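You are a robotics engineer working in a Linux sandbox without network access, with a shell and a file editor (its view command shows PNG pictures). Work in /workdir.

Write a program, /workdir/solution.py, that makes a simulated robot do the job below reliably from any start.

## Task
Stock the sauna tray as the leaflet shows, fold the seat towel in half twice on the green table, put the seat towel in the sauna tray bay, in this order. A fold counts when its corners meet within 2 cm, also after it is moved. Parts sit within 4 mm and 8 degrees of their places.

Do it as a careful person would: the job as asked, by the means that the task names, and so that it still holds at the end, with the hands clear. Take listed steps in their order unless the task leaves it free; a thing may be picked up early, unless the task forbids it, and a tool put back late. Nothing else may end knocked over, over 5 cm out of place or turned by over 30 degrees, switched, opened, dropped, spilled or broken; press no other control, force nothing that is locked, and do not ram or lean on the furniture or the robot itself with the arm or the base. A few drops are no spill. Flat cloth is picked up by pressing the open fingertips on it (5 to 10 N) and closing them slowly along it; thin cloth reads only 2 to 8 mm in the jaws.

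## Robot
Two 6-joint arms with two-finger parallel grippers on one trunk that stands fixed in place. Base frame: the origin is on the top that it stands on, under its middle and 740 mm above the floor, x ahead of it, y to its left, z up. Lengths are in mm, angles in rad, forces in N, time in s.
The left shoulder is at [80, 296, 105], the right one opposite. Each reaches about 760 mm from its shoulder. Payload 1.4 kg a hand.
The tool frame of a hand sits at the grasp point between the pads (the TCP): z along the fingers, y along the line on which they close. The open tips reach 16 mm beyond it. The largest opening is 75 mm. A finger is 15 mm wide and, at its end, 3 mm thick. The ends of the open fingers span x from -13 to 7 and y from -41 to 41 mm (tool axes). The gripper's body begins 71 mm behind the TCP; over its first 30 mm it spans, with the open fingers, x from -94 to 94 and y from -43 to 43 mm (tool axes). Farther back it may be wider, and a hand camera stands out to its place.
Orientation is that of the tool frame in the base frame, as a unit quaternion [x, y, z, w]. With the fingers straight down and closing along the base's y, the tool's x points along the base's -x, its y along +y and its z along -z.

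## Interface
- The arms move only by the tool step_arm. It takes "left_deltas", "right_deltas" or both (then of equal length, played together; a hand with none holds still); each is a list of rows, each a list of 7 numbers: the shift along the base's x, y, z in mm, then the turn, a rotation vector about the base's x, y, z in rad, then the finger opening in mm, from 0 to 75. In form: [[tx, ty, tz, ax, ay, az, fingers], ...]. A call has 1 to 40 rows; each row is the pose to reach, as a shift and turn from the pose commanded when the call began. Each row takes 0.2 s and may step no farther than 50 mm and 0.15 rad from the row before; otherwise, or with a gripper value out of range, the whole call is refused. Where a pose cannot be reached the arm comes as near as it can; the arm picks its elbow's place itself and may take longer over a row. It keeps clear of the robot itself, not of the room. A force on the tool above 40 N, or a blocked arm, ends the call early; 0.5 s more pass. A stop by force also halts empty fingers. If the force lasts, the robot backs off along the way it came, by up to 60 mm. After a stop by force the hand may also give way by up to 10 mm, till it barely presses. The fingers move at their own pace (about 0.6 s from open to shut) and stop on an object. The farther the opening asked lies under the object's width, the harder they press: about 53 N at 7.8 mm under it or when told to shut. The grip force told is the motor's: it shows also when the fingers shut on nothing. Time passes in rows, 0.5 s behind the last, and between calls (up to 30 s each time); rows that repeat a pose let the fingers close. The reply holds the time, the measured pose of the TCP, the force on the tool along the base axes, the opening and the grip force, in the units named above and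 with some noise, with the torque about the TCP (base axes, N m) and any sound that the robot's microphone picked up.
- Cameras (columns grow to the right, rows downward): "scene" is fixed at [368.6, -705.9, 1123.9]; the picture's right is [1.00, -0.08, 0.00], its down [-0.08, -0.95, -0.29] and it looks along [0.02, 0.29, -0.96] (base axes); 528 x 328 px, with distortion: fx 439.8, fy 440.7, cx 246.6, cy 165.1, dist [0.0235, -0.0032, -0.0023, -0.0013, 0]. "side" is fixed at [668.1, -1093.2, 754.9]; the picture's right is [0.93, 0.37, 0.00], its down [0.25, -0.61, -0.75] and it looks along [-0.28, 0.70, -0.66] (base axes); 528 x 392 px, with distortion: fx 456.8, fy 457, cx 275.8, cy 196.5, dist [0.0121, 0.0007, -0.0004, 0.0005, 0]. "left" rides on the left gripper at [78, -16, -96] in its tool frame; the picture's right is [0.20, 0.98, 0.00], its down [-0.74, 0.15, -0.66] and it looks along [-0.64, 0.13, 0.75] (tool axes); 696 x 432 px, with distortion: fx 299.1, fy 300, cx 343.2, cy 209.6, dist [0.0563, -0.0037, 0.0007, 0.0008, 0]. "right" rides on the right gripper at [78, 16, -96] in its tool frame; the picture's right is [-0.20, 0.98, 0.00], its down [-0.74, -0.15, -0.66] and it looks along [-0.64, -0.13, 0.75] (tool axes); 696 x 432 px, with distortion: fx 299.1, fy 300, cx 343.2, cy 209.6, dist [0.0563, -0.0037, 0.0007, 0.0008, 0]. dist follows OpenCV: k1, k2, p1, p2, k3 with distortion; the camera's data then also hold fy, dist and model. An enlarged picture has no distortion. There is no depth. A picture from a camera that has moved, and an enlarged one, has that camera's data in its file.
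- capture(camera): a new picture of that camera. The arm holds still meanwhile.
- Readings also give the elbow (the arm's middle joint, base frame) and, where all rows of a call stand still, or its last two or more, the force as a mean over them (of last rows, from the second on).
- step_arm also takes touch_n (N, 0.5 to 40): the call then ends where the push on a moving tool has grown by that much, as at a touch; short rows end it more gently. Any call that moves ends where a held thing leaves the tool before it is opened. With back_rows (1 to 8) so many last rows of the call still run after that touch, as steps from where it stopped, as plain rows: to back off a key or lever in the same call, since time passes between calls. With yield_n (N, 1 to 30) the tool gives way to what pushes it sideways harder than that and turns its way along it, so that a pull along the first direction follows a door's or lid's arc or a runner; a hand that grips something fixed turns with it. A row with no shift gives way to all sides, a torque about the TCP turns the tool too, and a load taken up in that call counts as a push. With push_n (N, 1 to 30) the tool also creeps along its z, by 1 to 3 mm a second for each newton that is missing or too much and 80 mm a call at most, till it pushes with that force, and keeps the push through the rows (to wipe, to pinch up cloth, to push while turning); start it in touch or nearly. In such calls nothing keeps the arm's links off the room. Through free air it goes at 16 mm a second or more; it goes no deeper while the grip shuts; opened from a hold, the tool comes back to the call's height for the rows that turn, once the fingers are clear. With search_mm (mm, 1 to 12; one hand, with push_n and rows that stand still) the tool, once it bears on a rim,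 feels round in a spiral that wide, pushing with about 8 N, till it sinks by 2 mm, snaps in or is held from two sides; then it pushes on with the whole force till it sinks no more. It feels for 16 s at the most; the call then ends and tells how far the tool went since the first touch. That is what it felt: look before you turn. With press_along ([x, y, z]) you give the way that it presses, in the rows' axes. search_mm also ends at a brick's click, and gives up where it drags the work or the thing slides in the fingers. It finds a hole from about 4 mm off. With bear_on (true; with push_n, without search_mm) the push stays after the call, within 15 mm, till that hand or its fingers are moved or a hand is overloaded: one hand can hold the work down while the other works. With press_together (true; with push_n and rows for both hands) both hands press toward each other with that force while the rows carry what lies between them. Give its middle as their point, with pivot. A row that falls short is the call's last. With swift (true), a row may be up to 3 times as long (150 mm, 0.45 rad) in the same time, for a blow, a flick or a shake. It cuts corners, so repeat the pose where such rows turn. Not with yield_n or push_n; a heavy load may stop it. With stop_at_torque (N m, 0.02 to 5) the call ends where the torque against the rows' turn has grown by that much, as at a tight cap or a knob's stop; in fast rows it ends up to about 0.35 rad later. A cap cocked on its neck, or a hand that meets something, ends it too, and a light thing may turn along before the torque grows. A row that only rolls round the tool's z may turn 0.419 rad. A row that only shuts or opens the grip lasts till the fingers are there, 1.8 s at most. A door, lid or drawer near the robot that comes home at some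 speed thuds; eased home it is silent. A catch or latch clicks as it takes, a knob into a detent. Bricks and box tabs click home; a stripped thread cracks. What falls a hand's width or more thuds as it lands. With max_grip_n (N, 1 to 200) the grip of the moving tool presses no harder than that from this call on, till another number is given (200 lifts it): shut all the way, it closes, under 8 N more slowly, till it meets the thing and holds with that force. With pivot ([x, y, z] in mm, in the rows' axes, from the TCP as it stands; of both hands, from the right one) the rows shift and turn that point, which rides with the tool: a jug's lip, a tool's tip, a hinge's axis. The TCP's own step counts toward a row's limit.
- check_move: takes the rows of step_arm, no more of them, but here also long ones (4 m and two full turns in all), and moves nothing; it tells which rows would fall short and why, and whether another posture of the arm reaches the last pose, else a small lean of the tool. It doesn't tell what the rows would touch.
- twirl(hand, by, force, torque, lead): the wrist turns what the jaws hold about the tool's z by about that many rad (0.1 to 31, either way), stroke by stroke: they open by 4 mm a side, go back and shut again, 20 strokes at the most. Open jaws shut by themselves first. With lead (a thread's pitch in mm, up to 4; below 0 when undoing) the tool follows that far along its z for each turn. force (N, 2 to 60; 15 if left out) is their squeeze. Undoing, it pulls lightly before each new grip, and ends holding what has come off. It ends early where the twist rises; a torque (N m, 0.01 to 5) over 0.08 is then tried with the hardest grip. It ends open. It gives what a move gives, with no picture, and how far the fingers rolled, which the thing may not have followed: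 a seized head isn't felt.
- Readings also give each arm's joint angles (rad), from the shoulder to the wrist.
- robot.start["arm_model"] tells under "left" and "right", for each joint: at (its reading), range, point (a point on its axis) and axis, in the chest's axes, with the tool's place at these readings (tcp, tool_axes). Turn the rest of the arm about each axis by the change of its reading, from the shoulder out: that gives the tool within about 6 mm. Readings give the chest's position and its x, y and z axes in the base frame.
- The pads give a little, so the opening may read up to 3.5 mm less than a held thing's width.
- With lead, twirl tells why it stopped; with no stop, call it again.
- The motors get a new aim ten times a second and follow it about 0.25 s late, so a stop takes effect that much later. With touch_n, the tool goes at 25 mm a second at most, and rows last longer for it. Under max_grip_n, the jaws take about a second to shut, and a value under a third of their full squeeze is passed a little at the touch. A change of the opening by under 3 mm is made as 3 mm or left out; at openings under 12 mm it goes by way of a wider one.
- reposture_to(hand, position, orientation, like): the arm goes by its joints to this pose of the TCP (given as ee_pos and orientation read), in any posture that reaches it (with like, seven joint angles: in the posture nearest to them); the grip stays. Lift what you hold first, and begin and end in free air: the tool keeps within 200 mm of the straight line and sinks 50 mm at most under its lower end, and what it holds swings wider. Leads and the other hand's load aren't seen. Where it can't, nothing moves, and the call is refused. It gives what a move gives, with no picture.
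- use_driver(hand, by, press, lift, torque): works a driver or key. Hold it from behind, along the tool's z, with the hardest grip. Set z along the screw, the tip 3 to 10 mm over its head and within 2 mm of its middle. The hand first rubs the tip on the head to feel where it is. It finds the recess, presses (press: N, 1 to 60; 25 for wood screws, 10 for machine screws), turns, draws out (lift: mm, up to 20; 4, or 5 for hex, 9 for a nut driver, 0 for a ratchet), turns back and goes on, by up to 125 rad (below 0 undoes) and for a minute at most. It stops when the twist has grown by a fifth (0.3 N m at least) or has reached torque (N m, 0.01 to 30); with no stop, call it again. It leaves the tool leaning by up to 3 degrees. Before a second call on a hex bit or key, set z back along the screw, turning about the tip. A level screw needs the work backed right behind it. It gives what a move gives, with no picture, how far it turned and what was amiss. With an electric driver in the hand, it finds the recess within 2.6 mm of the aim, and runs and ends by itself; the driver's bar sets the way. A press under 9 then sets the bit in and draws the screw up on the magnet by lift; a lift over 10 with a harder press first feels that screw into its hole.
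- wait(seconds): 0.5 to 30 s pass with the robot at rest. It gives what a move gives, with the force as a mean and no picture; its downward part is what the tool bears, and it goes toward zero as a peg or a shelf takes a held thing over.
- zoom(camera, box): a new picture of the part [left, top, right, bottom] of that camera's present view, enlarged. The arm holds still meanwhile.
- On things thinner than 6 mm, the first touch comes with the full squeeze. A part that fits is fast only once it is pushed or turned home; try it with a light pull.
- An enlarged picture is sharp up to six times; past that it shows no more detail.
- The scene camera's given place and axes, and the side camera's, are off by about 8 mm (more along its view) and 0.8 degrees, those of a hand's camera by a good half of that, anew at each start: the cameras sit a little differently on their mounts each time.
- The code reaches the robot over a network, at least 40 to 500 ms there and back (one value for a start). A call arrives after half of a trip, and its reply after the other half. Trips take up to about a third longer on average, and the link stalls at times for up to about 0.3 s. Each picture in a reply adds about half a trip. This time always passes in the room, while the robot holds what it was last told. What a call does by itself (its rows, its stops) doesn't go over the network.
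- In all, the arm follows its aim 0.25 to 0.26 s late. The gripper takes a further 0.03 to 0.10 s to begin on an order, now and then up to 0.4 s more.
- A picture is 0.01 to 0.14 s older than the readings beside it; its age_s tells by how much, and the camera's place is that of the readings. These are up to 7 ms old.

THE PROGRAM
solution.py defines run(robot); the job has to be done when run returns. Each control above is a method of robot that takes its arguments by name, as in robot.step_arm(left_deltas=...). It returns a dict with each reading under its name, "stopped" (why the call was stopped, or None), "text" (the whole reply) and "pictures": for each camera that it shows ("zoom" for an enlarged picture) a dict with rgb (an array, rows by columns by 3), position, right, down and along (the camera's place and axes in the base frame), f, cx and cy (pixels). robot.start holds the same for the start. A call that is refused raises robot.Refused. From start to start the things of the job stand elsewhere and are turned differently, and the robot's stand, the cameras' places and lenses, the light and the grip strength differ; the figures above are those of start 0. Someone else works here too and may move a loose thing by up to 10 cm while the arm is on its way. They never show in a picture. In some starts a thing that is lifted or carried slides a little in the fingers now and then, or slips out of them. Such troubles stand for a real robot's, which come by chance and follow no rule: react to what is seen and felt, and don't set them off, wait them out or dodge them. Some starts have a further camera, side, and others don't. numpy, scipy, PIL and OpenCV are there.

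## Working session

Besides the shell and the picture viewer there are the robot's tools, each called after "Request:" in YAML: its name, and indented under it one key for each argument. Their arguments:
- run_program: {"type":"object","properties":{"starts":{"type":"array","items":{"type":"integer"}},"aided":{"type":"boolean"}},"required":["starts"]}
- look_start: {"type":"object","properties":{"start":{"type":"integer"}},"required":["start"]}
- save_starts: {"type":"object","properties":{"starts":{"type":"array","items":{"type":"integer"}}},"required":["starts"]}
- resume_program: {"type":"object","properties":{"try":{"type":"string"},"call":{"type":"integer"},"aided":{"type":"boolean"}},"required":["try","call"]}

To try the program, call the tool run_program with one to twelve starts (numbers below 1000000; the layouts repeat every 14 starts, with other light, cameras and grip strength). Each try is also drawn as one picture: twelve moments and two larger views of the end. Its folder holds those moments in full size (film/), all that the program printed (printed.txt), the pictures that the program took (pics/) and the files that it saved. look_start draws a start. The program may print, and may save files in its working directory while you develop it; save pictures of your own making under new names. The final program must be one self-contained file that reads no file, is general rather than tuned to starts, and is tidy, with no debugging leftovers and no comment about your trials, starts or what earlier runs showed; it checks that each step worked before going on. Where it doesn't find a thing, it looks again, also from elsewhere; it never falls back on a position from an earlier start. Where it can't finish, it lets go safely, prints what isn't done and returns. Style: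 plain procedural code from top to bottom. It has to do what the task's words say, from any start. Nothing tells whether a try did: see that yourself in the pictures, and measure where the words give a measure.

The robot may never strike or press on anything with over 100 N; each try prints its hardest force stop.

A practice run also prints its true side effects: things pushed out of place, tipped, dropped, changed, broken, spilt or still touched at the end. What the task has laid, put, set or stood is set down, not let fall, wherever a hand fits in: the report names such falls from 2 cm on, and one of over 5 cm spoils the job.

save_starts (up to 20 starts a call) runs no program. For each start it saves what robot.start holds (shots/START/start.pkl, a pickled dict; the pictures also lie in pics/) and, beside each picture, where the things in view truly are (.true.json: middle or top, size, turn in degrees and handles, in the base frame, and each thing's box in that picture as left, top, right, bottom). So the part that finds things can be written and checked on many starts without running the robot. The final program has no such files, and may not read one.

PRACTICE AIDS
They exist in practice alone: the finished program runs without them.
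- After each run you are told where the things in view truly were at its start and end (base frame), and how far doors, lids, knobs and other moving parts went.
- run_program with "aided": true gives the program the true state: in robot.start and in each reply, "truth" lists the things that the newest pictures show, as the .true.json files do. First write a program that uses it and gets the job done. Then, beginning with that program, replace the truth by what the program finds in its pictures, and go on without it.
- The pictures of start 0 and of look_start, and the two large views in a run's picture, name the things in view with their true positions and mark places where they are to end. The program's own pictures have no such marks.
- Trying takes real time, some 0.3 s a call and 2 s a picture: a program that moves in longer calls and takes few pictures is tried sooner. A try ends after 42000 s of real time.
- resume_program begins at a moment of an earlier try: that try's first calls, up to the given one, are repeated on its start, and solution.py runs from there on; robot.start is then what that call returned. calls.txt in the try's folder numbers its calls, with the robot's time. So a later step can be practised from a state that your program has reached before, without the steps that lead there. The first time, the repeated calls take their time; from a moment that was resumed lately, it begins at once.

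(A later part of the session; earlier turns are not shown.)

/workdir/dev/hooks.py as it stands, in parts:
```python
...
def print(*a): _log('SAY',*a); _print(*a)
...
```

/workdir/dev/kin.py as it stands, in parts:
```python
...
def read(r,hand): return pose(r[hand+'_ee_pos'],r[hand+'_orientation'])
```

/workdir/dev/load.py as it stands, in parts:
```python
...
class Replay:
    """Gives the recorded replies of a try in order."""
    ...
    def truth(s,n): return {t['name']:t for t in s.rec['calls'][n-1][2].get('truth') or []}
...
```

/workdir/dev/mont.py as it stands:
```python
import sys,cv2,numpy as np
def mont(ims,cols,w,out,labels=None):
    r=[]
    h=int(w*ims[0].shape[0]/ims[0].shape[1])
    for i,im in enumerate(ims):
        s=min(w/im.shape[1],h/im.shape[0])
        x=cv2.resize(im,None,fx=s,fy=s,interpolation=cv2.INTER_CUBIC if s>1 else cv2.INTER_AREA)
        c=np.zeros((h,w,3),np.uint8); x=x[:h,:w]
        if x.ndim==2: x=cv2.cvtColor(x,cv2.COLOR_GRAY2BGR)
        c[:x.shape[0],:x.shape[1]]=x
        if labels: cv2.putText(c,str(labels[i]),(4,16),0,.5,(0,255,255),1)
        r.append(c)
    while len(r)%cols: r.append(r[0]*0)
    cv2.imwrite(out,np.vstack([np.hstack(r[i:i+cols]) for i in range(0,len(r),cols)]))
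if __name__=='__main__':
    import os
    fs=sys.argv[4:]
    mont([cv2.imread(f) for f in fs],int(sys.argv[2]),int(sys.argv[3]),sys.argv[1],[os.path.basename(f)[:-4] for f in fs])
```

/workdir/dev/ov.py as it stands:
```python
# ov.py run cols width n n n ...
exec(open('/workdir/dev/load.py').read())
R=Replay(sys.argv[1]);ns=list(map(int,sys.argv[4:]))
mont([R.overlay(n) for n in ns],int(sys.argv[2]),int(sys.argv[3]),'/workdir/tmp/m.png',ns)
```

```bash
cd /workdir && sed -n '/CALIBRATE/,$p' runs/020_start8/log.txt | sed -n '/STOCK/,$p' | grep -v "locate.*\(bottle\|brush\|soap\|timer\)" | cut -c1-150 | head -120
```

```text
63 t48 STOCK pumice stone
63 t48 LOOK_OVER pumice stone
64 t51   step r 10 d -11.6 257.4 14.2 at 240 -355 166 F -0 -0 1 gap 75.0 0.3  
65 t51 FIND_PARTS right
75 t51 PLAN soap relay 13 t-5 h46 w50
75 t51 TAKE
76 t60   step r 20 d -41.2 -42.3 -23.4 at 196 -398 140 F 0 0 1 gap 66.0 0.0  
77 t64   step r 15 d -21.4 -47.4 -36.1 at 173 -443 103 F -1 -0 0 gap 66.0 0.0  
79 t65   step r 2 d -0.6 -0.7 -16.0 at 174 -444 87 F -0 0 1 gap 66.0 0.1  
80 t66   step r 5 d 2.9 2.6 -40.5 at 175 -441 48 F 1 1 -0 gap 66.0 0.1  
81 t67   step r 1 d 1.0 -0.6 -1.7 at 177 -442 46 F 1 0 0 gap 66.0 0.0  
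82 t68   step r 3 d 0.0 0.0 0.0 at 177 -442 46 F 1 -1 0 gap 49.3 57.8 {'max_grip_n': 55} 
83 t70   step r 4 d -0.1 0.3 38.0 at 178 -443 81 F 0 1 -2 gap 49.3 57.3  
84 t70   held 84 soap moved 0.0 0.0 0.0 | -0.0 0.0 0.0 err 1.3 -1.6 -2.2
84 t70 SET_DOWN
85 t75   step r 20 d 37.4 80.3 30.9 at 215 -362 113 F -2 0 -2 gap 49.3 57.2  
86 t79   step r 16 d 115.2 60.6 -8.7 at 329 -301 106 F -2 -0 -2 gap 49.3 58.5  
87 t79   held 87 soap moved 0.0 0.0 0.0 | -0.0 0.0 0.0 err -3.8 -0.4 -3.9
88 t84   step r 19 d 2.3 0.5 -74.2 at 332 -300 43 F -1 0 -1 gap 49.3 57.6 {'touch_n': 7} stopped in row 18 (right hand): the force on the tool changed
88 t84 LET_GO
89 t85   step r 2 d 0.0 0.0 0.0 at 332 -300 43 F 0 1 1 gap 66.3 0.1  
90 t86   step r 5 d 2.8 4.8 54.8 at 335 -296 94 F 0 -0 -1 gap 66.3 0.0  
90 t86 LOOK_OVER pumice stone
91 t90   step r 13 d -99.5 -58.6 67.1 at 234 -355 164 F 0 -1 0 gap 66.3 0.1  
92 t90 FIND_PARTS right
102 t90 PLAN tar bottle relay 14 t24 h65 w38
102 t90 TAKE
103 t113   step r 17 d 66.0 -63.5 -47.6 at 300 -418 114 F -1 -0 0 gap 54.3 0.0  
105 t114   step r 2 d 5.3 -5.9 -13.2 at 306 -424 103 F -0 -0 1 gap 54.3 0.0  
106 t116   step r 5 d 13.6 -8.2 -38.4 at 319 -432 66 F 1 1 0 gap 54.3 0.0  
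107 t116   step r 1 d 0.7 0.7 -1.2 at 320 -432 64 F -0 -0 1 gap 54.3 0.0  
108 t118   step r 3 d 0.0 0.0 0.0 at 321 -432 64 F -1 -0 0 gap 35.1 58.0 {'max_grip_n': 55} 
109 t119   step r 4 d -0.3 0.1 38.0 at 319 -432 99 F 1 1 -2 gap 35.1 57.7  
110 t119   held 110 tar bottle moved 0.0 0.0 0.0 | -0.0 0.0 -0.0 err 1.3 -0.4 -2.4
110 t119 SET_DOWN
111 t125   step r 20 d 38.3 403.0 107.9 at 357 -31 208 F -2 -1 -2 gap 35.1 57.5  
112 t127   step r 8 d -174.9 135.7 -81.8 at 188 103 127 F 0 1 -1 gap 35.1 58.2  
113 t127   held 113 tar bottle moved 0.0 0.0 0.0 | -0.0 0.0 -0.0 err -4.3 3.2 2.2
114 t132   step r 19 d -5.6 2.3 -74.7 at 178 106 70 F -1 -1 -1 gap 35.1 57.2 {'touch_n': 7} stopped in row 17 (right hand): the force on the tool chan
114 t132 LET_GO
115 t133   step r 2 d 0.0 0.0 0.0 at 178 109 70 F -0 0 -0 gap 54.1 0.0  
116 t134   step r 5 d -6.7 -21.8 50.1 at 171 88 118 F -0 0 -0 gap 54.1 0.1  
116 t134 LOOK_OVER pumice stone
117 t138   step r 16 d 11.3 -281.2 26.8 at 182 -194 147 F 0 0 0 gap 54.1 0.1  
118 t138 FIND_PARTS right
128 t138 PLAN pumice stone relay 8 t-41 h27 w42
128 t138 TAKE
129 t146   step r 19 d 1.7 -125.5 -77.1 at 188 -308 88 F 2 -0 11 gap 58.3 0.9  
130 t146   locate 130 right pumice stone col 0.78 share 0.57 moved 2.5 -5.0 -0.6 | -0.1 -0.0 14.8 err -2.4 2.6 -1.2
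131 t148   step r 7 d -7.1 6.7 -29.1 at 168 -303 62 F 3 -0 14 gap 58.1 0.0  
132 t150   step r 5 d -5.0 19.9 -33.6 at 167 -289 18 F 6 -2 10 gap 58.0 0.2  
133 t151   step r 2 d -4.5 6.0 10.0 at 166 -287 20 F -0 0 4 gap 58.1 0.0  
134 t152   step r 1 d -3.8 3.6 8.1 at 165 -284 26 F -0 0 0 gap 58.1 0.1  
135 t153   step r 3 d 0.0 0.0 0.0 at 165 -284 26 F 1 -1 1 gap 41.8 57.7 {'max_grip_n': 55} 
136 t154   step r 4 d -0.2 0.1 38.1 at 169 -287 55 F 2 0 -3 gap 41.5 55.1  
137 t154   held 137 pumice stone moved -33.2 0.0 40.0 | -0.0 0.0 0.0 err 22.1 -13.8 -42.5
137 t154 SET_DOWN
138 t159   step r 18 d 392.9 -148.6 89.2 at 558 -430 153 F -0 1 -0 gap 41.2 54.7  
139 t159   held 139 pumice stone moved 0.0 -0.0 -0.0 | -0.0 0.0 0.0 err -3.3 -27.6 -44.3
140 t164   step r 20 d 5.7 -5.4 -70.4 at 562 -437 81 F 2 -2 -1 gap 41.2 54.2 {'touch_n': 7} 
141 t168   step r 16 d 1.0 1.2 -60.6 at 564 -435 34 F -0 -0 0 gap 41.2 54.2 {'touch_n': 7} stopped in row 16 (right hand): the force on the tool chang
141 t168 LET_GO
142 t170   step r 2 d 0.0 0.0 0.0 at 565 -436 34 F -2 0 0 gap 58.3 0.0  
143 t171   step r 5 d -20.3 -30.5 41.0 at 544 -467 75 F -2 2 -0 gap 58.3 0.1  
143 t171 LOOK_OVER pumice stone
144 t175   step r 15 d -45.2 42.0 86.2 at 499 -425 162 F -2 1 -0 gap 58.3 0.1  
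145 t175   locate 145 right pumice stone col 0.42 share 0.31 moved -0.4 -3.8 0.1 | -0.0 0.0 -1.9 err -5.2 -22.6 14.6
145 t175 FIND_PARTS right
157 t175 PLAN pumice stone pocket 14 t30 h59 w20
157 t175 TAKE
158 t180   step r 5 d 52.6 21.4 -47.3 at 548 -403 111 F 2 -0 1 gap 36.3 0.0  
159 t180   locate 159 right pumice stone col 0.36 share 0.27 moved -0.5 3.2 0.5 | 0.0 -0.0 -2.6 err -3.8 -19.7 15.1
159 t180 SAY Trying again: the pumice stone is no longer where it was.
159 t180 RECOVER pumice stone
160 t182   step r 5 d -0.3 0.1 40.0 at 551 -403 154 F 0 -0 0 gap 36.3 0.0  
161 t186   step r 20 d -486.7 -305.3 131.9 at 64 -708 283 F 0 -1 1 gap 36.3 0.1  
162 t189   step r 9 d -231.4 152.6 48.3 at -165 -555 332 F -1 -0 0 gap 36.3 0.1  
164 t189   locate 164 scene tray col 0.80 share 0.92 moved -3.5 9.9 -0.2 | 0.0 0.0 -0.2 
169 t189 FIND_PARTS scene
185 t189   locate 185 scene pumice stone col 0.67 share 0.60 moved 1.4 0.1 0.5 | -0.0 -1.2 -0.0 err 2.5 8.7 -12.9
185 t189   locate 185 scene pumice stone col 0.66 share 0.60 moved 0.1 0.1 -0.5 | 0.0 -1.2 0.0 err 2.5 8.6 -12.9
185 t189   locate 185 scene pumice stone col 0.60 share 0.45 moved -0.0 -0.3 -0.2 | -0.3 -0.0 0.0 err 2.9 -4.1 -2.0
185 t189   locate 185 scene pumice stone col 0.60 share 0.45 moved -0.0 -0.1 0.1 | -0.3 0.0 -0.0 err 2.9 -4.1 -2.0
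185 t189 LOOK_OVER pumice stone
186 t198   step r 20 d 555.0 5.4 -149.7 at 386 -551 184 F -1 0 -0 gap 36.3 0.0  
187 t199   step r 5 d 79.2 140.0 -39.3 at 465 -411 145 F -1 1 -1 gap 36.3 0.0  
188 t199   locate 188 right pumice stone col 0.73 share 0.42 moved -9.0 1.7 -7.4 | 0.0 -2.9 -0.1 err 10.8 -1.5 -11.3
188 t199 SAY Trying again: the hand has no way to take the pumice stone.
188 t199 RECOVER pumice stone
189 t206   step r 20 d -509.1 -242.0 150.3 at -44 -650 291 F -1 -1 2 gap 36.3 0.1  
190 t207   step r 5 d -124.0 94.1 40.6 at -166 -557 333 F -1 -0 -0 gap 36.3 0.0  
192 t207   locate 192 scene tray col 0.80 share 0.92 moved -3.5 9.9 -0.2 | 0.0 0.0 -0.2 
199 t207   locate 199 scene pumice stone col 0.68 share 0.59 moved 7.9 2.5 3.5 | -0.1 2.8 0.2 err 2.7 5.0 -8.7
199 t207 LOOK_OVER pumice stone
200 t213   step r 20 d 561.1 -35.7 -124.0 at 395 -594 210 F -0 0 1 gap 36.3 0.0  
201 t216   step r 8 d 129.0 215.4 -56.2 at 524 -378 158 F -1 -0 -0 gap 36.3 0.0  
202 t216   locate 202 right pumice stone col 0.76 share 0.32 moved 2.4 0.2 1.8 | -0.0 -5.7 -0.0 err 12.6 -0.4 -11.0
202 t216 SAY Trying again: the hand has no way to take the pumice stone.
202 t216 RECOVER pumice stone
203 t222   step r 20 d -482.3 -313.6 128.4 at 42 -695 284 F 0 -1 1 gap 36.3 0.1  
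204 t224   step r 8 d -209.7 139.4 47.4 at -169 -554 330 F -1 -0 -0 gap 36.3 0.0  
206 t224   locate 206 scene tray col 0.80 share 0.92 moved -3.5 9.9 -0.2 | 0.0 0.0 -0.2 
213 t224   locate 213 scene pumice stone col 0.67 share 0.59 moved 5.8 2.1 1.2 | -0.1 8.4 0.2 err 2.7 5.0 -8.9
213 t224 LOOK_OVER pumice stone
214 t230   step r 20 d 558.0 7.1 -139.4 at 392 -545 191 F -1 1 -0 gap 36.3 0.0  
215 t232   step r 5 d 74.3 135.7 -36.1 at 466 -409 154 F -0 1 0 gap 36.3 0.1  
216 t232   locate 216 right pumice stone col 0.70 share 0.35 moved 2.0 -0.3 -4.6 | 0.0 -7.8 0.0 err 13.3 -6.2 -11.3
216 t232 PLAN pumice stone relay 1 t-126 h35 w42
216 t232 TAKE
217 t238   step r 18 d 107.4 -18.9 -77.0 at 571 -429 79 F -1 1 -0 gap 58.3 0.1  
218 t238   locate 218 right pumice stone col 0.90 share 0.64 moved 5.8 0.2 -1.0 | -0.0 7.2 0.1 err 2.4 3.9 -10.6
218 t238 SAY Trying again: the pumice stone is no longer where it was.
218 t238 RECOVER pumice stone
219 t243   step r 20 d -486.0 -292.9 177.7 at 88 -721 255 F -0 -2 1 gap 58.3 0.2  
220 t246   step r 10 d -255.4 166.0 76.5 at -168 -557 333 F 0 -0 0 gap 58.3 0.0  
222 t246   locate 222 scene tray col 0.80 share 0.92 moved -3.4 9.9 -0.2 | 0.0 0.0 -0.2 
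228 t246 FIND_PARTS scene
243 t246   locate 243 scene pumice stone col 0.67 share 0.61 moved 1.4 0.1 0.5 | -0.0 -1.2 -0.0 err 2.5 8.7 -12.9
243 t246   locate 243 scene pumice stone col 0.66 share 0.61 moved 0.1 0.1 -0.5 | 0.0 -1.2 0.0 err 2.5 8.7 -12.9
243 t246   locate 243 scene pumice stone col 0.60 share 0.45 moved -0.0 -0.3 -0.1 | -0.3 -0.0 0.0 err 2.9 -4.1 -2.0
```

View /workdir/runs/020_start8/film.png

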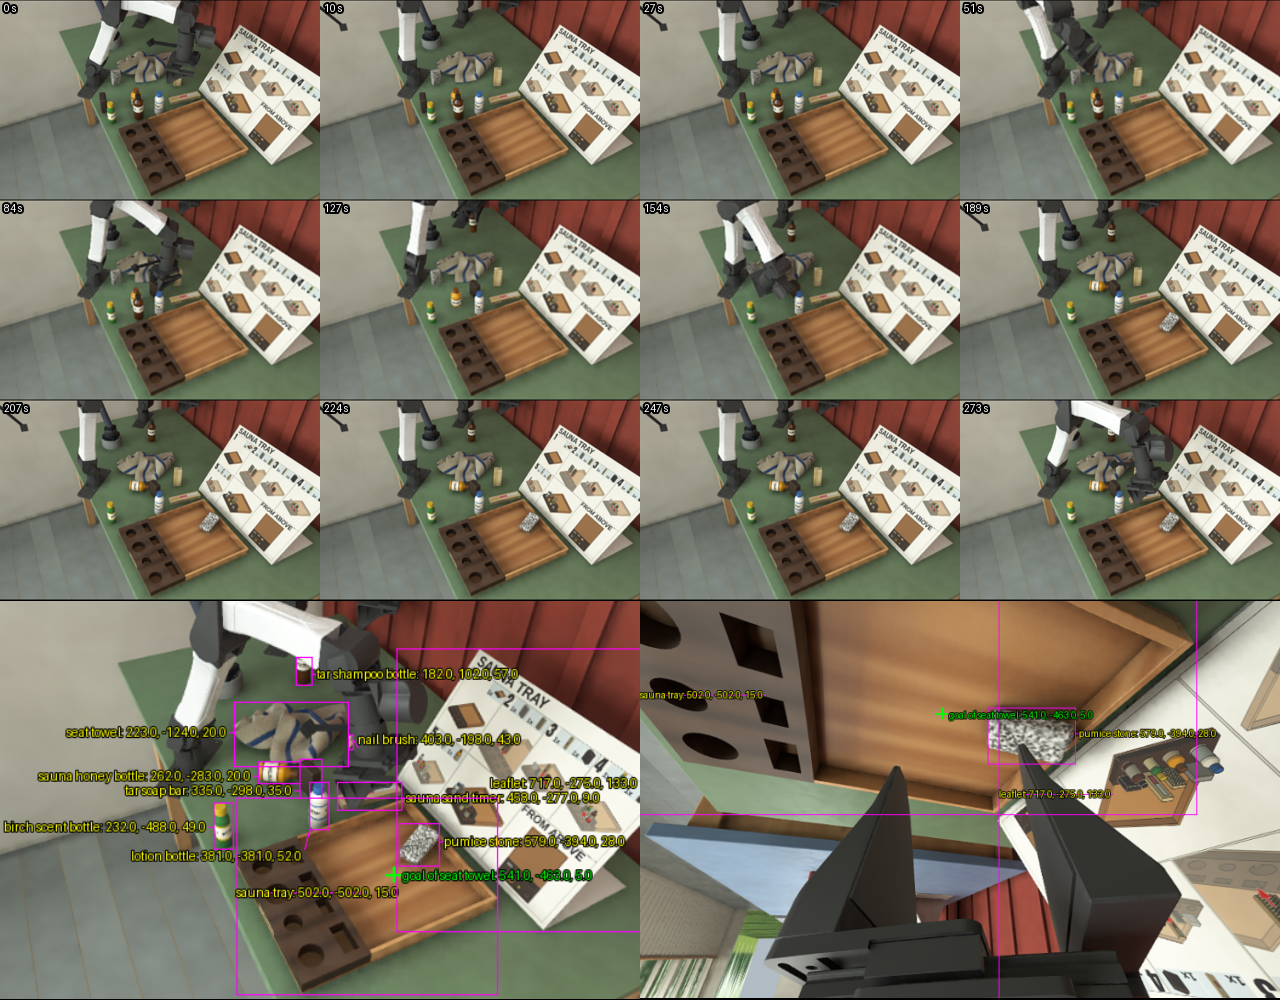

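```bash
cd /workdir && grep -E "honey|FIND_PARTS" runs/020_start8/log.txt | cut -c1-130 | head -40; python dev/ov.py 020_start8 3 430 65 75 92 102 130 137
```

```text
9 t9 FIND_PARTS scene
25 t9   locate 25 scene honey bottle col 0.29 share 0.45 moved 5.5 -4.1 -0.5 | 0.1 0.0 0.3 err -10.5 4.8 -0.5
25 t9   locate 25 scene honey bottle col 0.28 share 0.53 moved 2.6 5.4 0.3 | -0.0 -0.0 -0.3 err -9.5 2.4 0.3
25 t9   locate 25 scene honey bottle col 0.23 share 0.27 moved 3.0 -2.2 -0.2 | -0.0 0.0 0.5 err -17.0 18.8 -0.2
25 t9   locate 25 scene honey bottle col 0.20 share 0.13 moved 3.8 1.4 -0.0 | 0.0 -0.0 0.1 err -24.2 6.4 -0.0
26 t9   locate 26 scene honey bottle col 0.33 share 0.38 moved -0.4 0.1 0.5 | 0.0 -0.2 -0.0 err -168.6 101.4 -19.4
26 t9   locate 26 scene honey bottle col 0.34 share 0.23 moved 0.5 0.0 0.9 | -0.0 -1.4 -0.0 err -153.0 88.9 -19.5
26 t9   locate 26 scene honey bottle col 0.30 share 0.39 moved -2.7 -0.1 0.2 | 0.0 6.5 -0.0 err -159.5 87.2 -19.7
26 t9   locate 26 scene honey bottle col 0.23 share 0.37 moved -1.9 0.1 2.8 | 0.0 2.5 -0.0 err -170.8 109.1 -19.4
27 t9   locate 27 scene honey bottle col 0.32 share 0.17 moved -2.3 0.1 -0.1 | 0.0 1.4 -0.0 err -148.6 90.2 -19.4
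27 t9   locate 27 scene honey bottle col 0.27 share 0.19 moved 0.1 -0.0 -1.4 | -0.0 -0.9 0.0 err -142.5 93.1 -19.5
27 t9   locate 27 scene honey bottle col 0.30 share 0.21 moved -0.7 -0.1 0.2 | 0.0 -0.3 0.0 err -127.4 100.3 -19.6
27 t9   locate 27 scene honey bottle col 0.29 share 0.22 moved 3.2 0.2 1.2 | -0.0 -6.6 -0.0 err -149.0 94.4 -19.3
28 t9   locate 28 scene honey bottle col 0.29 share 0.12 moved 2.6 0.1 -0.1 | 0.0 -1.5 0.0 err 116.3 -25.5 -19.4
28 t9   locate 28 scene honey bottle col 0.27 share 0.21 moved 2.8 -0.0 1.3 | 0.0 -3.3 0.0 err 117.3 -31.2 -19.5
28 t9   locate 28 scene honey bottle col 0.27 share 0.15 moved 0.2 -0.1 2.8 | -0.0 -0.1 0.0 err 118.8 -42.9 10.4
28 t9   locate 28 scene honey bottle col 0.28 share 0.16 moved 5.2 0.1 1.7 | 0.0 -4.4 -0.0 err 117.6 -20.9 -19.4
29 t9   locate 29 scene honey bottle col 0.34 share 0.25 moved 2.9 -0.1 0.8 | -0.0 -3.0 -0.0 err -152.2 87.9 -19.6
29 t9   locate 29 scene honey bottle col 0.28 share 0.35 moved -5.7 0.1 1.0 | 0.0 6.6 -0.0 err -165.0 97.8 -19.4
29 t9   locate 29 scene honey bottle col 0.32 share 0.42 moved -3.4 0.1 2.7 | 0.0 3.9 0.0 err -158.7 85.0 -19.4
29 t9   locate 29 scene honey bottle col 0.30 share 0.26 moved 2.2 0.0 0.7 | -0.0 -2.6 0.0 err -156.7 100.8 -19.5
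30 t9   locate 30 scene honey bottle col 0.31 share 0.15 moved -0.2 0.1 -1.2 | -0.0 2.2 0.0 err 6.4 174.0 -19.4
30 t9   locate 30 scene honey bottle col 0.26 share 0.14 moved 0.0 0.1 -0.3 | -0.0 1.4 0.0 err 8.0 174.0 -19.4
30 t9   locate 30 scene honey bottle col 0.23 share 0.10 moved 1.3 -0.0 1.1 | -0.0 -0.9 0.0 err 13.2 161.4 -19.5
30 t9   locate 30 scene honey bottle col 0.25 share 0.17 moved 3.4 -0.0 0.4 | -0.0 -2.9 -0.0 err -5.2 156.3 -19.5
31 t9   locate 31 scene honey bottle col 0.23 share 0.09 moved 0.1 0.1 0.9 | -0.0 1.5 0.0 err -107.4 -49.6 -19.4
31 t9   locate 31 scene honey bottle col 0.29 share 0.11 moved -5.9 -0.2 -1.4 | -0.0 4.9 -0.0 err -108.1 -57.9 -19.7
31 t9   locate 31 scene honey bottle col 0.20 share 0.11 moved -3.2 -0.1 1.4 | -0.0 2.7 -0.0 err -98.1 -67.5 -19.6
31 t9   locate 31 scene honey bottle col 0.16 share 0.06 moved -1.1 0.0 -3.3 | -0.0 -0.5 0.0 err -111.3 -56.4 -19.5
65 t51 FIND_PARTS right
69 t51   locate 69 right honey bottle col 0.43 share 0.45 moved -1.8 -1.2 -0.3 | 0.0 -0.0 -0.3 err -1.8 -0.2 -0.3
69 t51   locate 69 right honey bottle col 0.31 share 0.10 moved -3.1 1.0 -0.2 | 0.0 -0.0 -0.7 err 8.9 6.0 -0.2
69 t51   locate 69 right honey bottle col 0.26 share 0.11 moved 2.1 0.1 1.8 | -0.0 -3.1 -0.0 err 29.7 21.4 -19.3
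69 t51   locate 69 right honey bottle col 0.23 share 0.03 moved 1.7 -3.1 0.0 | 0.0 0.0 0.0 err 9.7 13.9 0.0
70 t51   locate 70 right honey bottle col 0.27 share 0.09 moved 0.7 0.6 0.1 | 0.0 0.0 0.1 err 40.7 245.6 0.1
70 t51   locate 70 right honey bottle col 0.26 share 0.06 moved -1.6 2.1 0.1 | 0.0 0.0 -0.3 err 42.4 235.1 0.1
70 t51   locate 70 right honey bottle col 0.29 share 0.08 moved -2.8 0.0 1.2 | -0.0 5.0 -0.0 err 33.1 236.5 -19.5
70 t51   locate 70 right honey bottle col 0.22 share 0.15 moved -0.6 -2.8 -0.4 | -0.0 0.0 0.2 err 35.4 254.2 -0.4
71 t51   locate 71 right honey bottle col 0.13 share 0.12 moved -1.1 -1.5 -0.3 | 0.0 -0.0 0.0 err 134.9 15.5 -0.3
71 t51   locate 71 right honey bottle col 0.08 share 0.05 moved -0.2 -1.1 -0.1 | -0.0 -0.0 -0.0 err 155.8 27.9 -0.1
```

View /workdir/tmp/m.png

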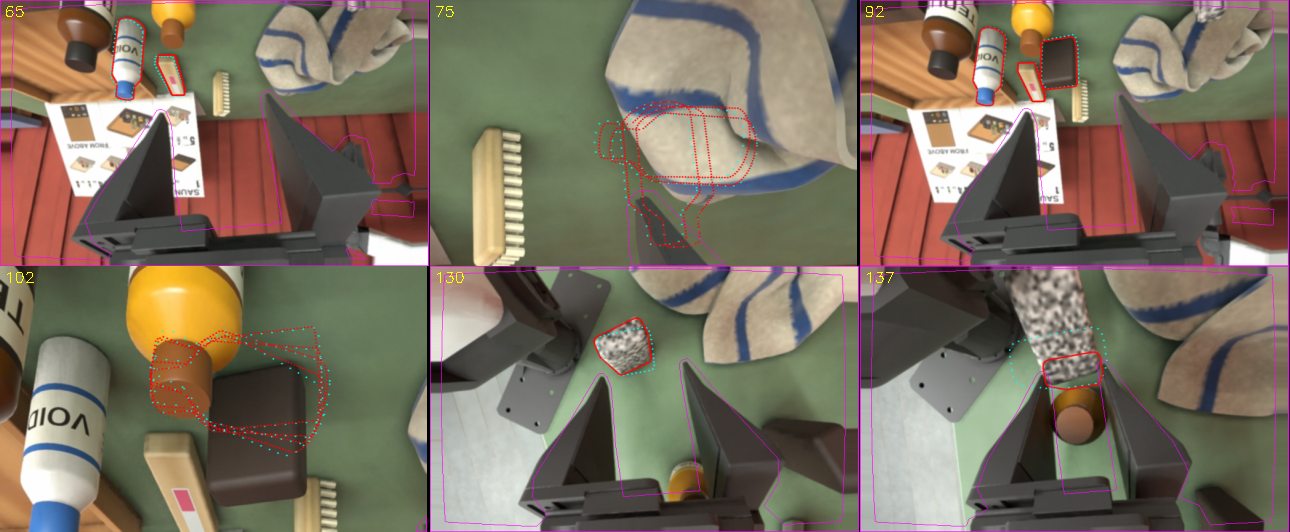

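```bash
cd /workdir && grep -v "locate" runs/020_start11/log.txt | awk '$1>=160 && $1<=215' | cut -c1-170; grep -v "locate" runs/020_start6/log.txt | awk '$1>=146 && $1<=200' | cut -c1-170
```

```text
160 t257 PLAN tar bottle pocket 14 t36 h73 w38
160 t257 TAKE
161 t262   step r 11 d -31.3 -40.7 -42.0 at 244 -459 124 F 1 1 1 gap 54.0 0.1  
163 t263   step r 2 d 11.5 -4.4 -10.7 at 255 -464 115 F -0 0 0 gap 54.0 0.1  
164 t265   step r 5 d 24.4 -5.4 -33.3 at 282 -469 81 F -0 0 1 gap 54.0 0.0  
165 t266   step r 1 d -2.2 -0.6 0.1 at 280 -469 80 F 1 -1 -0 gap 54.0 0.1  
166 t267   step r 3 d 0.0 0.0 0.0 at 280 -469 80 F 1 -1 0 gap 35.1 51.0 {'max_grip_n': 55} 
167 t269   step r 4 d -0.6 0.6 38.1 at 281 -470 119 F 0 0 -0 gap 20.0 51.6  stopped in row 4 (right hand): the held thing left the tool; the commanded pose is now the
167 t269 SAY Trying again: the tar bottle slipped out of the fingers.
167 t269 RECOVER tar bottle
168 t271   step r 4 d -0.6 0.6 40.0 at 279 -469 158 F 0 1 -2 gap 20.0 52.6  
169 t275   step r 20 d -446.9 -86.7 173.7 at -164 -556 332 F -1 0 -2 gap 20.0 52.5  
175 t275 FIND_PARTS scene
195 t292   step r 20 d 437.3 186.8 -166.3 at 271 -370 167 F 0 1 -2 gap 20.0 52.0  
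196 t293   step r 1 d 0.5 25.4 -6.6 at 272 -345 160 F -1 0 -1 gap 20.0 52.3  
196 t293 FIND_PARTS right
209 t301   step r 5 d 131.1 -28.6 35.8 at 402 -374 197 F -2 0 -2 gap 20.0 52.3  
209 t301 FIND_PARTS right
146 t225 PLAN sand timer relay 6 t90 h74 w30
146 t225 TAKE
147 t229   step r 11 d 30.4 69.0 -80.1 at 485 -244 75 F 2 -0 0 gap 46.4 0.1  
149 t230   step r 2 d -2.6 0.9 -14.9 at 481 -243 58 F 2 1 0 gap 46.4 0.0  
150 t232   step r 4 d 1.5 0.5 -37.8 at 483 -243 22 F 1 1 -0 gap 46.4 0.0  
151 t233   step r 1 d -1.0 0.4 -1.9 at 483 -242 21 F -0 -0 -0 gap 46.4 0.1  
152 t234   step r 3 d 0.0 0.0 0.0 at 483 -242 21 F 1 -1 3 gap 29.1 58.0 {'max_grip_n': 55} 
153 t235   step r 4 d -0.2 -0.0 38.0 at 483 -241 55 F 0 -0 -1 gap 29.1 58.0  
154 t235   held 154 sand timer moved -0.0 0.0 0.0 | 0.0 0.0 -0.0 err 0.3 2.0 -1.3
154 t235 SET_DOWN
155 t241   step r 20 d -363.0 131.1 166.2 at 121 -112 224 F 1 0 1 gap 28.9 57.9  
156 t243   step r 9 d -131.6 -54.4 -143.4 at -12 -164 82 F 1 -1 0 gap 28.9 57.9  
157 t243   held 157 sand timer moved -0.0 0.0 0.0 | 0.0 0.0 -0.0 err -1.9 -1.5 1.0
158 t248   step r 20 d 0.5 -1.1 -75.0 at -12 -165 24 F 0 0 1 gap 28.9 57.9 {'touch_n': 7} stopped in row 17 (right hand): the force on the tool changed by as much as was 
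158 t248 LET_GO
159 t249   step r 2 d 0.0 0.0 0.0 at -12 -164 24 F -0 0 0 gap 46.0 0.1  
160 t251   step r 5 d 0.5 -0.1 55.0 at -10 -166 79 F 0 -1 -1 gap 46.0 0.1  
160 t251 LOOK_OVER sand timer
161 t252   step r 6 d -33.8 -4.9 83.3 at -44 -169 162 F -0 0 -0 gap 46.0 0.1  
162 t252 PLAN sand timer relay 8 t54 h66 w30
162 t252 TAKE
163 t256   step r 10 d 8.4 -0.9 -96.5 at -36 -172 66 F 1 0 1 gap 46.0 0.1  
165 t257   step r 2 d 12.5 3.2 -11.6 at -24 -169 54 F 0 -1 -0 gap 46.0 0.0  
166 t259   step r 5 d 22.4 6.1 -31.9 at -1 -163 22 F -0 0 1 gap 46.0 0.1  
167 t260   step r 3 d 0.0 0.0 0.0 at -1 -163 22 F 1 1 1 gap 29.2 58.4 {'max_grip_n': 55} 
168 t261   step r 4 d 0.2 -0.1 38.0 at -2 -162 59 F 0 -0 -0 gap 0.0 41.5  stopped in row 4 (right hand): the held thing left the tool; the commanded pose is now the
168 t261 SAY Trying again: the sand timer slipped out of the fingers.
168 t261 RECOVER sand timer
169 t263   step r 4 d 0.2 -0.1 40.0 at -2 -162 96 F -0 -0 -1 gap 0.0 40.9  
170 t264   step r 2 d 0.1 -0.0 20.0 at -1 -163 118 F 1 0 0 gap 0.0 41.0  
171 t269   step r 20 d 203.5 1.0 155.6 at 201 -162 274 F -1 0 -1 gap 0.0 41.4  
172 t273   step r 20 d 32.8 -321.5 -39.7 at 234 -483 235 F 0 -1 0 gap 0.0 40.9  
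173 t278   step r 19 d -401.2 -72.6 96.4 at -164 -555 329 F 0 0 -0 gap 0.0 40.8  
180 t278 FIND_PARTS scene
199 t290   step r 20 d 448.2 158.2 -172.4 at 282 -397 158 F 0 0 1 gap 0.0 41.1  
200 t291   step r 2 d 1.8 49.2 -11.8 at 284 -347 148 F 1 0 0 gap 0.0 41.3  
200 t291 FIND_PARTS right
```

View /workdir/runs/020_start11/film.png

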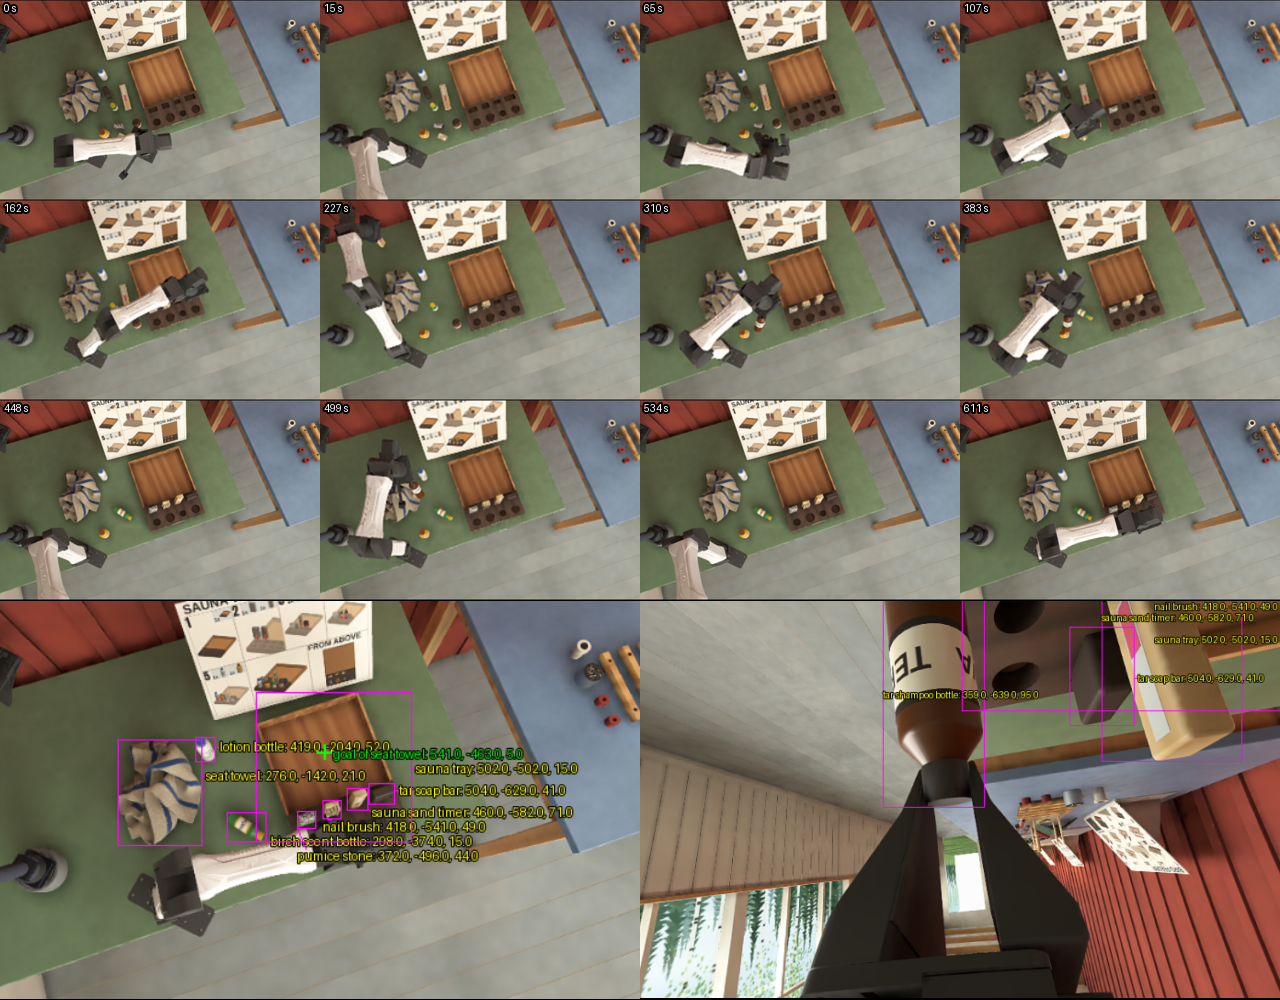

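```bash
cd /workdir && grep -E "SAY|PLAN|locate.*timer col 0.[5-9]" runs/020_start6/log.txt | awk '$1>=168' | cut -c1-140 | awk 'NR<8 || /SAY|PLAN/'; cat > dev/t26.py <<'E'
exec(open('dev/load.py').read())
R=Replay('020_start6')
print([k for k in R.rec['states']][-14:])
job=R.job(890); name='sand timer'
print(job.poses.get(name), R.truth(880).get('sauna sand timer'),job.barred)
E
python dev/t26.py
```

```text
168 t261 SAY Trying again: the sand timer slipped out of the fingers.
192 t278   locate 192 scene sand timer col 0.52 share 0.19 moved 0.0 -5.2 1.5 | -3.1 0.0 -0.0 err 183.8 37.2 6.0
192 t278   locate 192 scene sand timer col 0.52 share 0.17 moved -0.0 1.8 -1.3 | 2.8 -0.0 0.0 err 184.0 37.0 6.0
192 t278   locate 192 scene sand timer col 0.51 share 0.13 moved 0.0 -1.0 0.7 | -1.7 0.0 0.0 err 189.9 31.9 6.0
192 t278   locate 192 scene sand timer col 0.51 share 0.12 moved -0.0 2.9 -0.5 | 1.7 0.0 -0.0 err 190.1 31.8 6.0
194 t278   locate 194 scene sand timer col 0.58 share 0.25 moved 0.1 -0.5 -0.0 | -0.1 0.0 6.2 err 270.3 -34.8 56.0
194 t278   locate 194 scene sand timer col 0.53 share 0.29 moved 5.6 -0.5 0.1 | -0.0 -0.0 -4.9 err 271.6 -38.0 56.1
226 t304 SAY Trying again: the hand has no way to take the sand timer.
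415 t419 SAY Trying again: the sand timer is not to be seen.
532 t486 SAY Trying again: the sand timer is not to be seen.
679 t565 PLAN sand timer relay 5 t-47 h66 w30
681 t568 SAY Trying again: the sand timer is no longer where it was.
737 t600 SAY Trying again: the hand has no way to take the sand timer.
794 t635 SAY Trying again: the hand has no way to take the sand timer.
[(735, 'look_over'), (737, 'recover'), (747, 'find_parts'), (767, 'find_parts'), (780, 'find_parts'), (792, 'look_over'), (794, 'recover'), (804, 'find_parts'), (824, 'find_parts'), (837, 'find_parts'), (850, 'find_parts'), (863, 'find_parts'), (876, 'find_parts'), (888, 'look_over')]
[[   0.7    -0.     -0.71  551.27]
 [  -0.71    0.     -0.7  -316.4 ]
 [   0.      1.      0.     13.92]
 [   0.      0.      0.      1.  ]] {'name': 'sauna sand timer', 'centre': [0.0, -163.0, 9.0], 'size': [30.0, 18.0, 130.0], 'yaw': 104.0, 'tilt': 90, 'foot_top_z': [0.0, 18.0]} []
```

```bash
cd /workdir && grep -H "held thing left" runs/0[12]*/log.txt | cut -c1-110; grep -H "  held" runs/01[5-9]*/log.txt runs/020*/log.txt | awk '{for(i=1;i<=NF;i++) if($i=="moved"){m=$(i+1)^2+$(i+3)^2}; e=$(NF)^2; if(m>30||e>80) print}' | cut -c1-130; grep -c "TAKE" runs/01[5-9]*/log.txt runs/020*/log.txt | tr '\n' ' '
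```

```text
runs/016_start1/log.txt:219 t327   step r 19 d 5.6 -494.3 25.6 at 524 -288 142 F 0 -0 -1 gap 0.0 5.2  stopped 
runs/016_start1/log.txt:219 t327 CRASH <run_path>.Trouble: the arm was stopped (stopped in row 5 (right hand):
runs/017_start0/log.txt:120 t166   step r 14 d 140.7 -367.5 25.1 at 493 -434 149 F -2 0 -1 gap 0.0 37.1  stopp
runs/017_start0/log.txt:120 t166 SAY Trying again: the arm was stopped (stopped in row 8 (right hand): the hel
runs/017_start3/log.txt:117 t169   step r 4 d 0.0 0.1 38.0 at 198 -29 96 F 0 -1 -1 gap 0.0 43.3  stopped in ro
runs/017_start3/log.txt:117 t169 SAY Trying again: the arm was stopped (stopped in row 4 (right hand): the hel
runs/018_start6/log.txt:219 t281   step r 14 d 2.7 21.2 17.0 at 420 -541 140 F 1 -1 0 gap 0.0 44.3 {'touch_n':
runs/020_start11/log.txt:167 t269   step r 4 d -0.6 0.6 38.1 at 281 -470 119 F 0 0 -0 gap 20.0 51.6  stopped i
runs/020_start6/log.txt:168 t261   step r 4 d 0.2 -0.1 38.0 at -2 -162 59 F 0 -0 -0 gap 0.0 41.5  stopped in r
runs/015_start4/log.txt:30 t124   held 30 pumice stone moved 6.1 -0.5 4.3 | 0.2 8.9 -0.1 err -0.5 -2.3 -14.5
runs/015_start4/log.txt:35 t137   held 35 pumice stone moved 26.1 -0.0 11.4 | 0.2 -20.2 0.0 err -0.1 -3.2 -21.8
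runs/016_start0/log.txt:159 t241   held 159 sand timer moved 3.2 -0.1 11.5 | 0.0 -2.6 -0.1 err 0.7 -1.8 5.9
runs/016_start4/log.txt:200 t343   held 200 tar bottle moved 0.9 -2.0 0.4 | 0.0 0.0 -0.0 err 0.2 -6.5 12.5
runs/016_start4/log.txt:231 t401   held 231 birch bottle moved 0.6 -0.6 0.2 | 0.0 0.0 0.0 err 2.1 -5.1 10.4
runs/016_start4/log.txt:307 t518   held 307 lotion bottle moved 3.3 -1.5 9.5 | 0.1 -1.4 0.0 err 0.0 -3.5 2.9
runs/016_start4/log.txt:316 t534   held 316 lotion bottle moved 0.7 -1.7 -0.4 | 0.1 0.1 0.0 err -0.2 -1.0 13.0
runs/017_start1/log.txt:71 t75   held 71 pumice stone moved -3.6 -0.5 -4.8 | 0.1 -6.3 -0.1 err 0.8 0.2 7.8
runs/017_start3/log.txt:103 t146   held 103 soap moved -0.3 0.1 12.1 | 0.0 0.0 0.0 err 0.5 2.2 19.8
runs/017_start3/log.txt:106 t154   held 106 soap moved -0.9 -0.4 23.9 | 0.1 -0.1 -0.0 err -5.4 -1.0 3.1
runs/017_start3/log.txt:187 t270   held 187 sand timer moved 21.6 -0.6 12.5 | 0.0 0.1 -0.0 err -13.6 1.5 15.6
runs/017_start3/log.txt:201 t291   held 201 sand timer moved 5.8 0.1 0.1 | -0.2 -7.2 0.0 err -4.9 -8.1 0.0
runs/018_start2/log.txt:175 t301   held 175 sand timer moved 17.2 0.5 24.5 | -0.1 -0.0 0.1 err 3.8 0.8 -27.9
runs/018_start2/log.txt:177 t305   held 177 sand timer moved -0.0 -0.3 -0.4 | 0.0 3.6 0.0 err 6.7 1.5 -26.5
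runs/018_start6/log.txt:90 t108   held 90 pumice stone moved -4.2 -0.2 10.0 | -0.0 -24.3 -0.0 err 11.0 -9.9 -13.0
runs/018_start6/log.txt:93 t117   held 93 pumice stone moved -0.0 -0.4 0.2 | 0.0 -0.0 0.0 err -3.0 6.2 -18.9
runs/018_start6/log.txt:218 t281   held 218 nail brush moved 8.2 0.1 41.1 | -0.0 -0.1 0.1 err 0.7 1.0 12.1
runs/018_start9/log.txt:97 t162   held 97 nail brush moved 6.8 -0.0 8.9 | -0.0 -17.4 0.0 err 2.8 2.6 -7.0
runs/018_start9/log.txt:424 t823   held 424 lotion bottle moved -1.5 -0.2 5.6 | 0.1 -0.2 -0.0 err 3.6 2.5 -5.3
runs/020_start8/log.txt:137 t154   held 137 pumice stone moved -33.2 0.0 40.0 | -0.0 0.0 0.0 err 22.1 -13.8 -42.5
runs/020_start8/log.txt:139 t159   held 139 pumice stone moved 0.0 -0.0 -0.0 | -0.0 0.0 0.0 err -3.3 -27.6 -44.3
runs/015_start4/log.txt:1 runs/016_start0/log.txt:7 runs/016_start1/log.txt:9 runs/016_start4/log.txt:11 runs/017_start0/log.txt:4 runs/017_start1/log.txt:18 runs/017_start2/log.txt:17 runs/017_start3/log.txt:8 runs/018_start2/log.txt:10 runs/018_start6/log.txt:7 runs/018_start9/log.txt:14 runs/019_start8/log.txt:0 runs/020_start11/log.txt:6 runs/020_start2/log.txt:6 runs/020_start6/log.txt:8 runs/020_start8/log.txt:5 
```

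```bash
cd /workdir && awk '/locate.*timer/{for(i=1;i<=NF;i++){if($i=="col")c=$(i+1); if($i=="share")s=$(i+1)}; if(c+s>0.98 && $1>168) print}' runs/020_start6/log.txt | cut -c1-140 | awk '!seen[$1]++' | head -20
```

```text
220 t298   locate 220 right sand timer col 0.56 share 0.46 moved -1.0 0.0 -2.0 | -0.0 0.2 -0.0 err 436.0 -323.9 5.1
226 t304   locate 226 right sand timer col 0.51 share 0.52 moved 2.9 -0.1 1.5 | -0.0 0.1 0.0 err 432.9 -324.9 5.0
277 t333   locate 277 right sand timer col 0.59 share 0.40 moved 0.0 -0.0 -0.4 | -0.1 0.0 0.0 err 426.3 -323.2 11.0
464 t444   locate 464 right sand timer col 0.55 share 0.45 moved 3.0 0.2 -3.3 | -0.0 -0.2 -0.0 err 434.4 -327.3 5.2
595 t517   locate 595 right sand timer col 0.33 share 0.70 moved -1.5 -0.0 -1.3 | -0.0 -0.2 0.0 err 340.1 -402.7 30.0
676 t559   locate 676 right sand timer col 0.33 share 0.72 moved -0.9 0.0 -1.9 | -0.0 -0.3 0.0 err 340.2 -403.5 30.1
731 t594   locate 731 right sand timer col 0.59 share 0.46 moved -0.0 1.6 -1.0 | 0.3 -0.0 -0.0 err 433.8 -336.6 11.1
737 t600   locate 737 right sand timer col 0.53 share 0.51 moved -0.6 -0.2 -2.0 | 0.0 -0.1 -0.0 err 436.2 -331.4 4.9
788 t628   locate 788 right sand timer col 0.59 share 0.40 moved 0.0 1.1 -0.5 | 0.0 -0.0 -0.0 err 426.4 -321.8 11.0
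794 t635   locate 794 right sand timer col 0.51 share 0.49 moved 2.9 0.2 -3.0 | 0.0 -0.1 0.0 err 435.3 -328.4 5.3
882 t686   locate 882 right sand timer col 0.51 share 0.50 moved -0.1 -1.0 0.8 | 0.4 -0.0 -0.0 err 495.6 -199.5 11.1
884 t686   locate 884 right sand timer col 0.54 share 0.54 moved -0.2 -0.1 0.8 | -0.0 -0.4 0.0 err 505.0 -199.1 4.9
890 t693   locate 890 right sand timer col 0.54 share 0.52 moved -5.1 -0.5 0.9 | -0.0 0.0 -0.0 err 500.8 -196.2 4.4
```

```bash
cd /workdir && python dev/ov.py 020_start6 3 430 220 226 595 884 890 180; cat runs/0{16,17,18,20}*/log.txt | awk '/locate/ && !/tray|leaflet/ && /err/{for(i=1;i<=NF;i++){if($i=="col")c=$(i+1); if($i=="share")s=$(i+1)}; e=sqrt($(NF)^2+$(NF-1)^2+$(NF-2)^2); b=int((c+s)*10); if(b>=8){k=$5" "(b>13?13:b); n[k]++; if(e>25) f[k]++}} END{for(k in n) print k, n[k], f[k]+0}' | sort -k1,1 -k2,2n
```

```text
right 8 73 45
right 9 64 28
right 10 70 19
right 11 41 0
right 12 62 0
right 13 249 0
scene 8 61 47
scene 9 17 8
scene 10 38 2
scene 11 65 2
scene 12 72 0
scene 13 398 0
```

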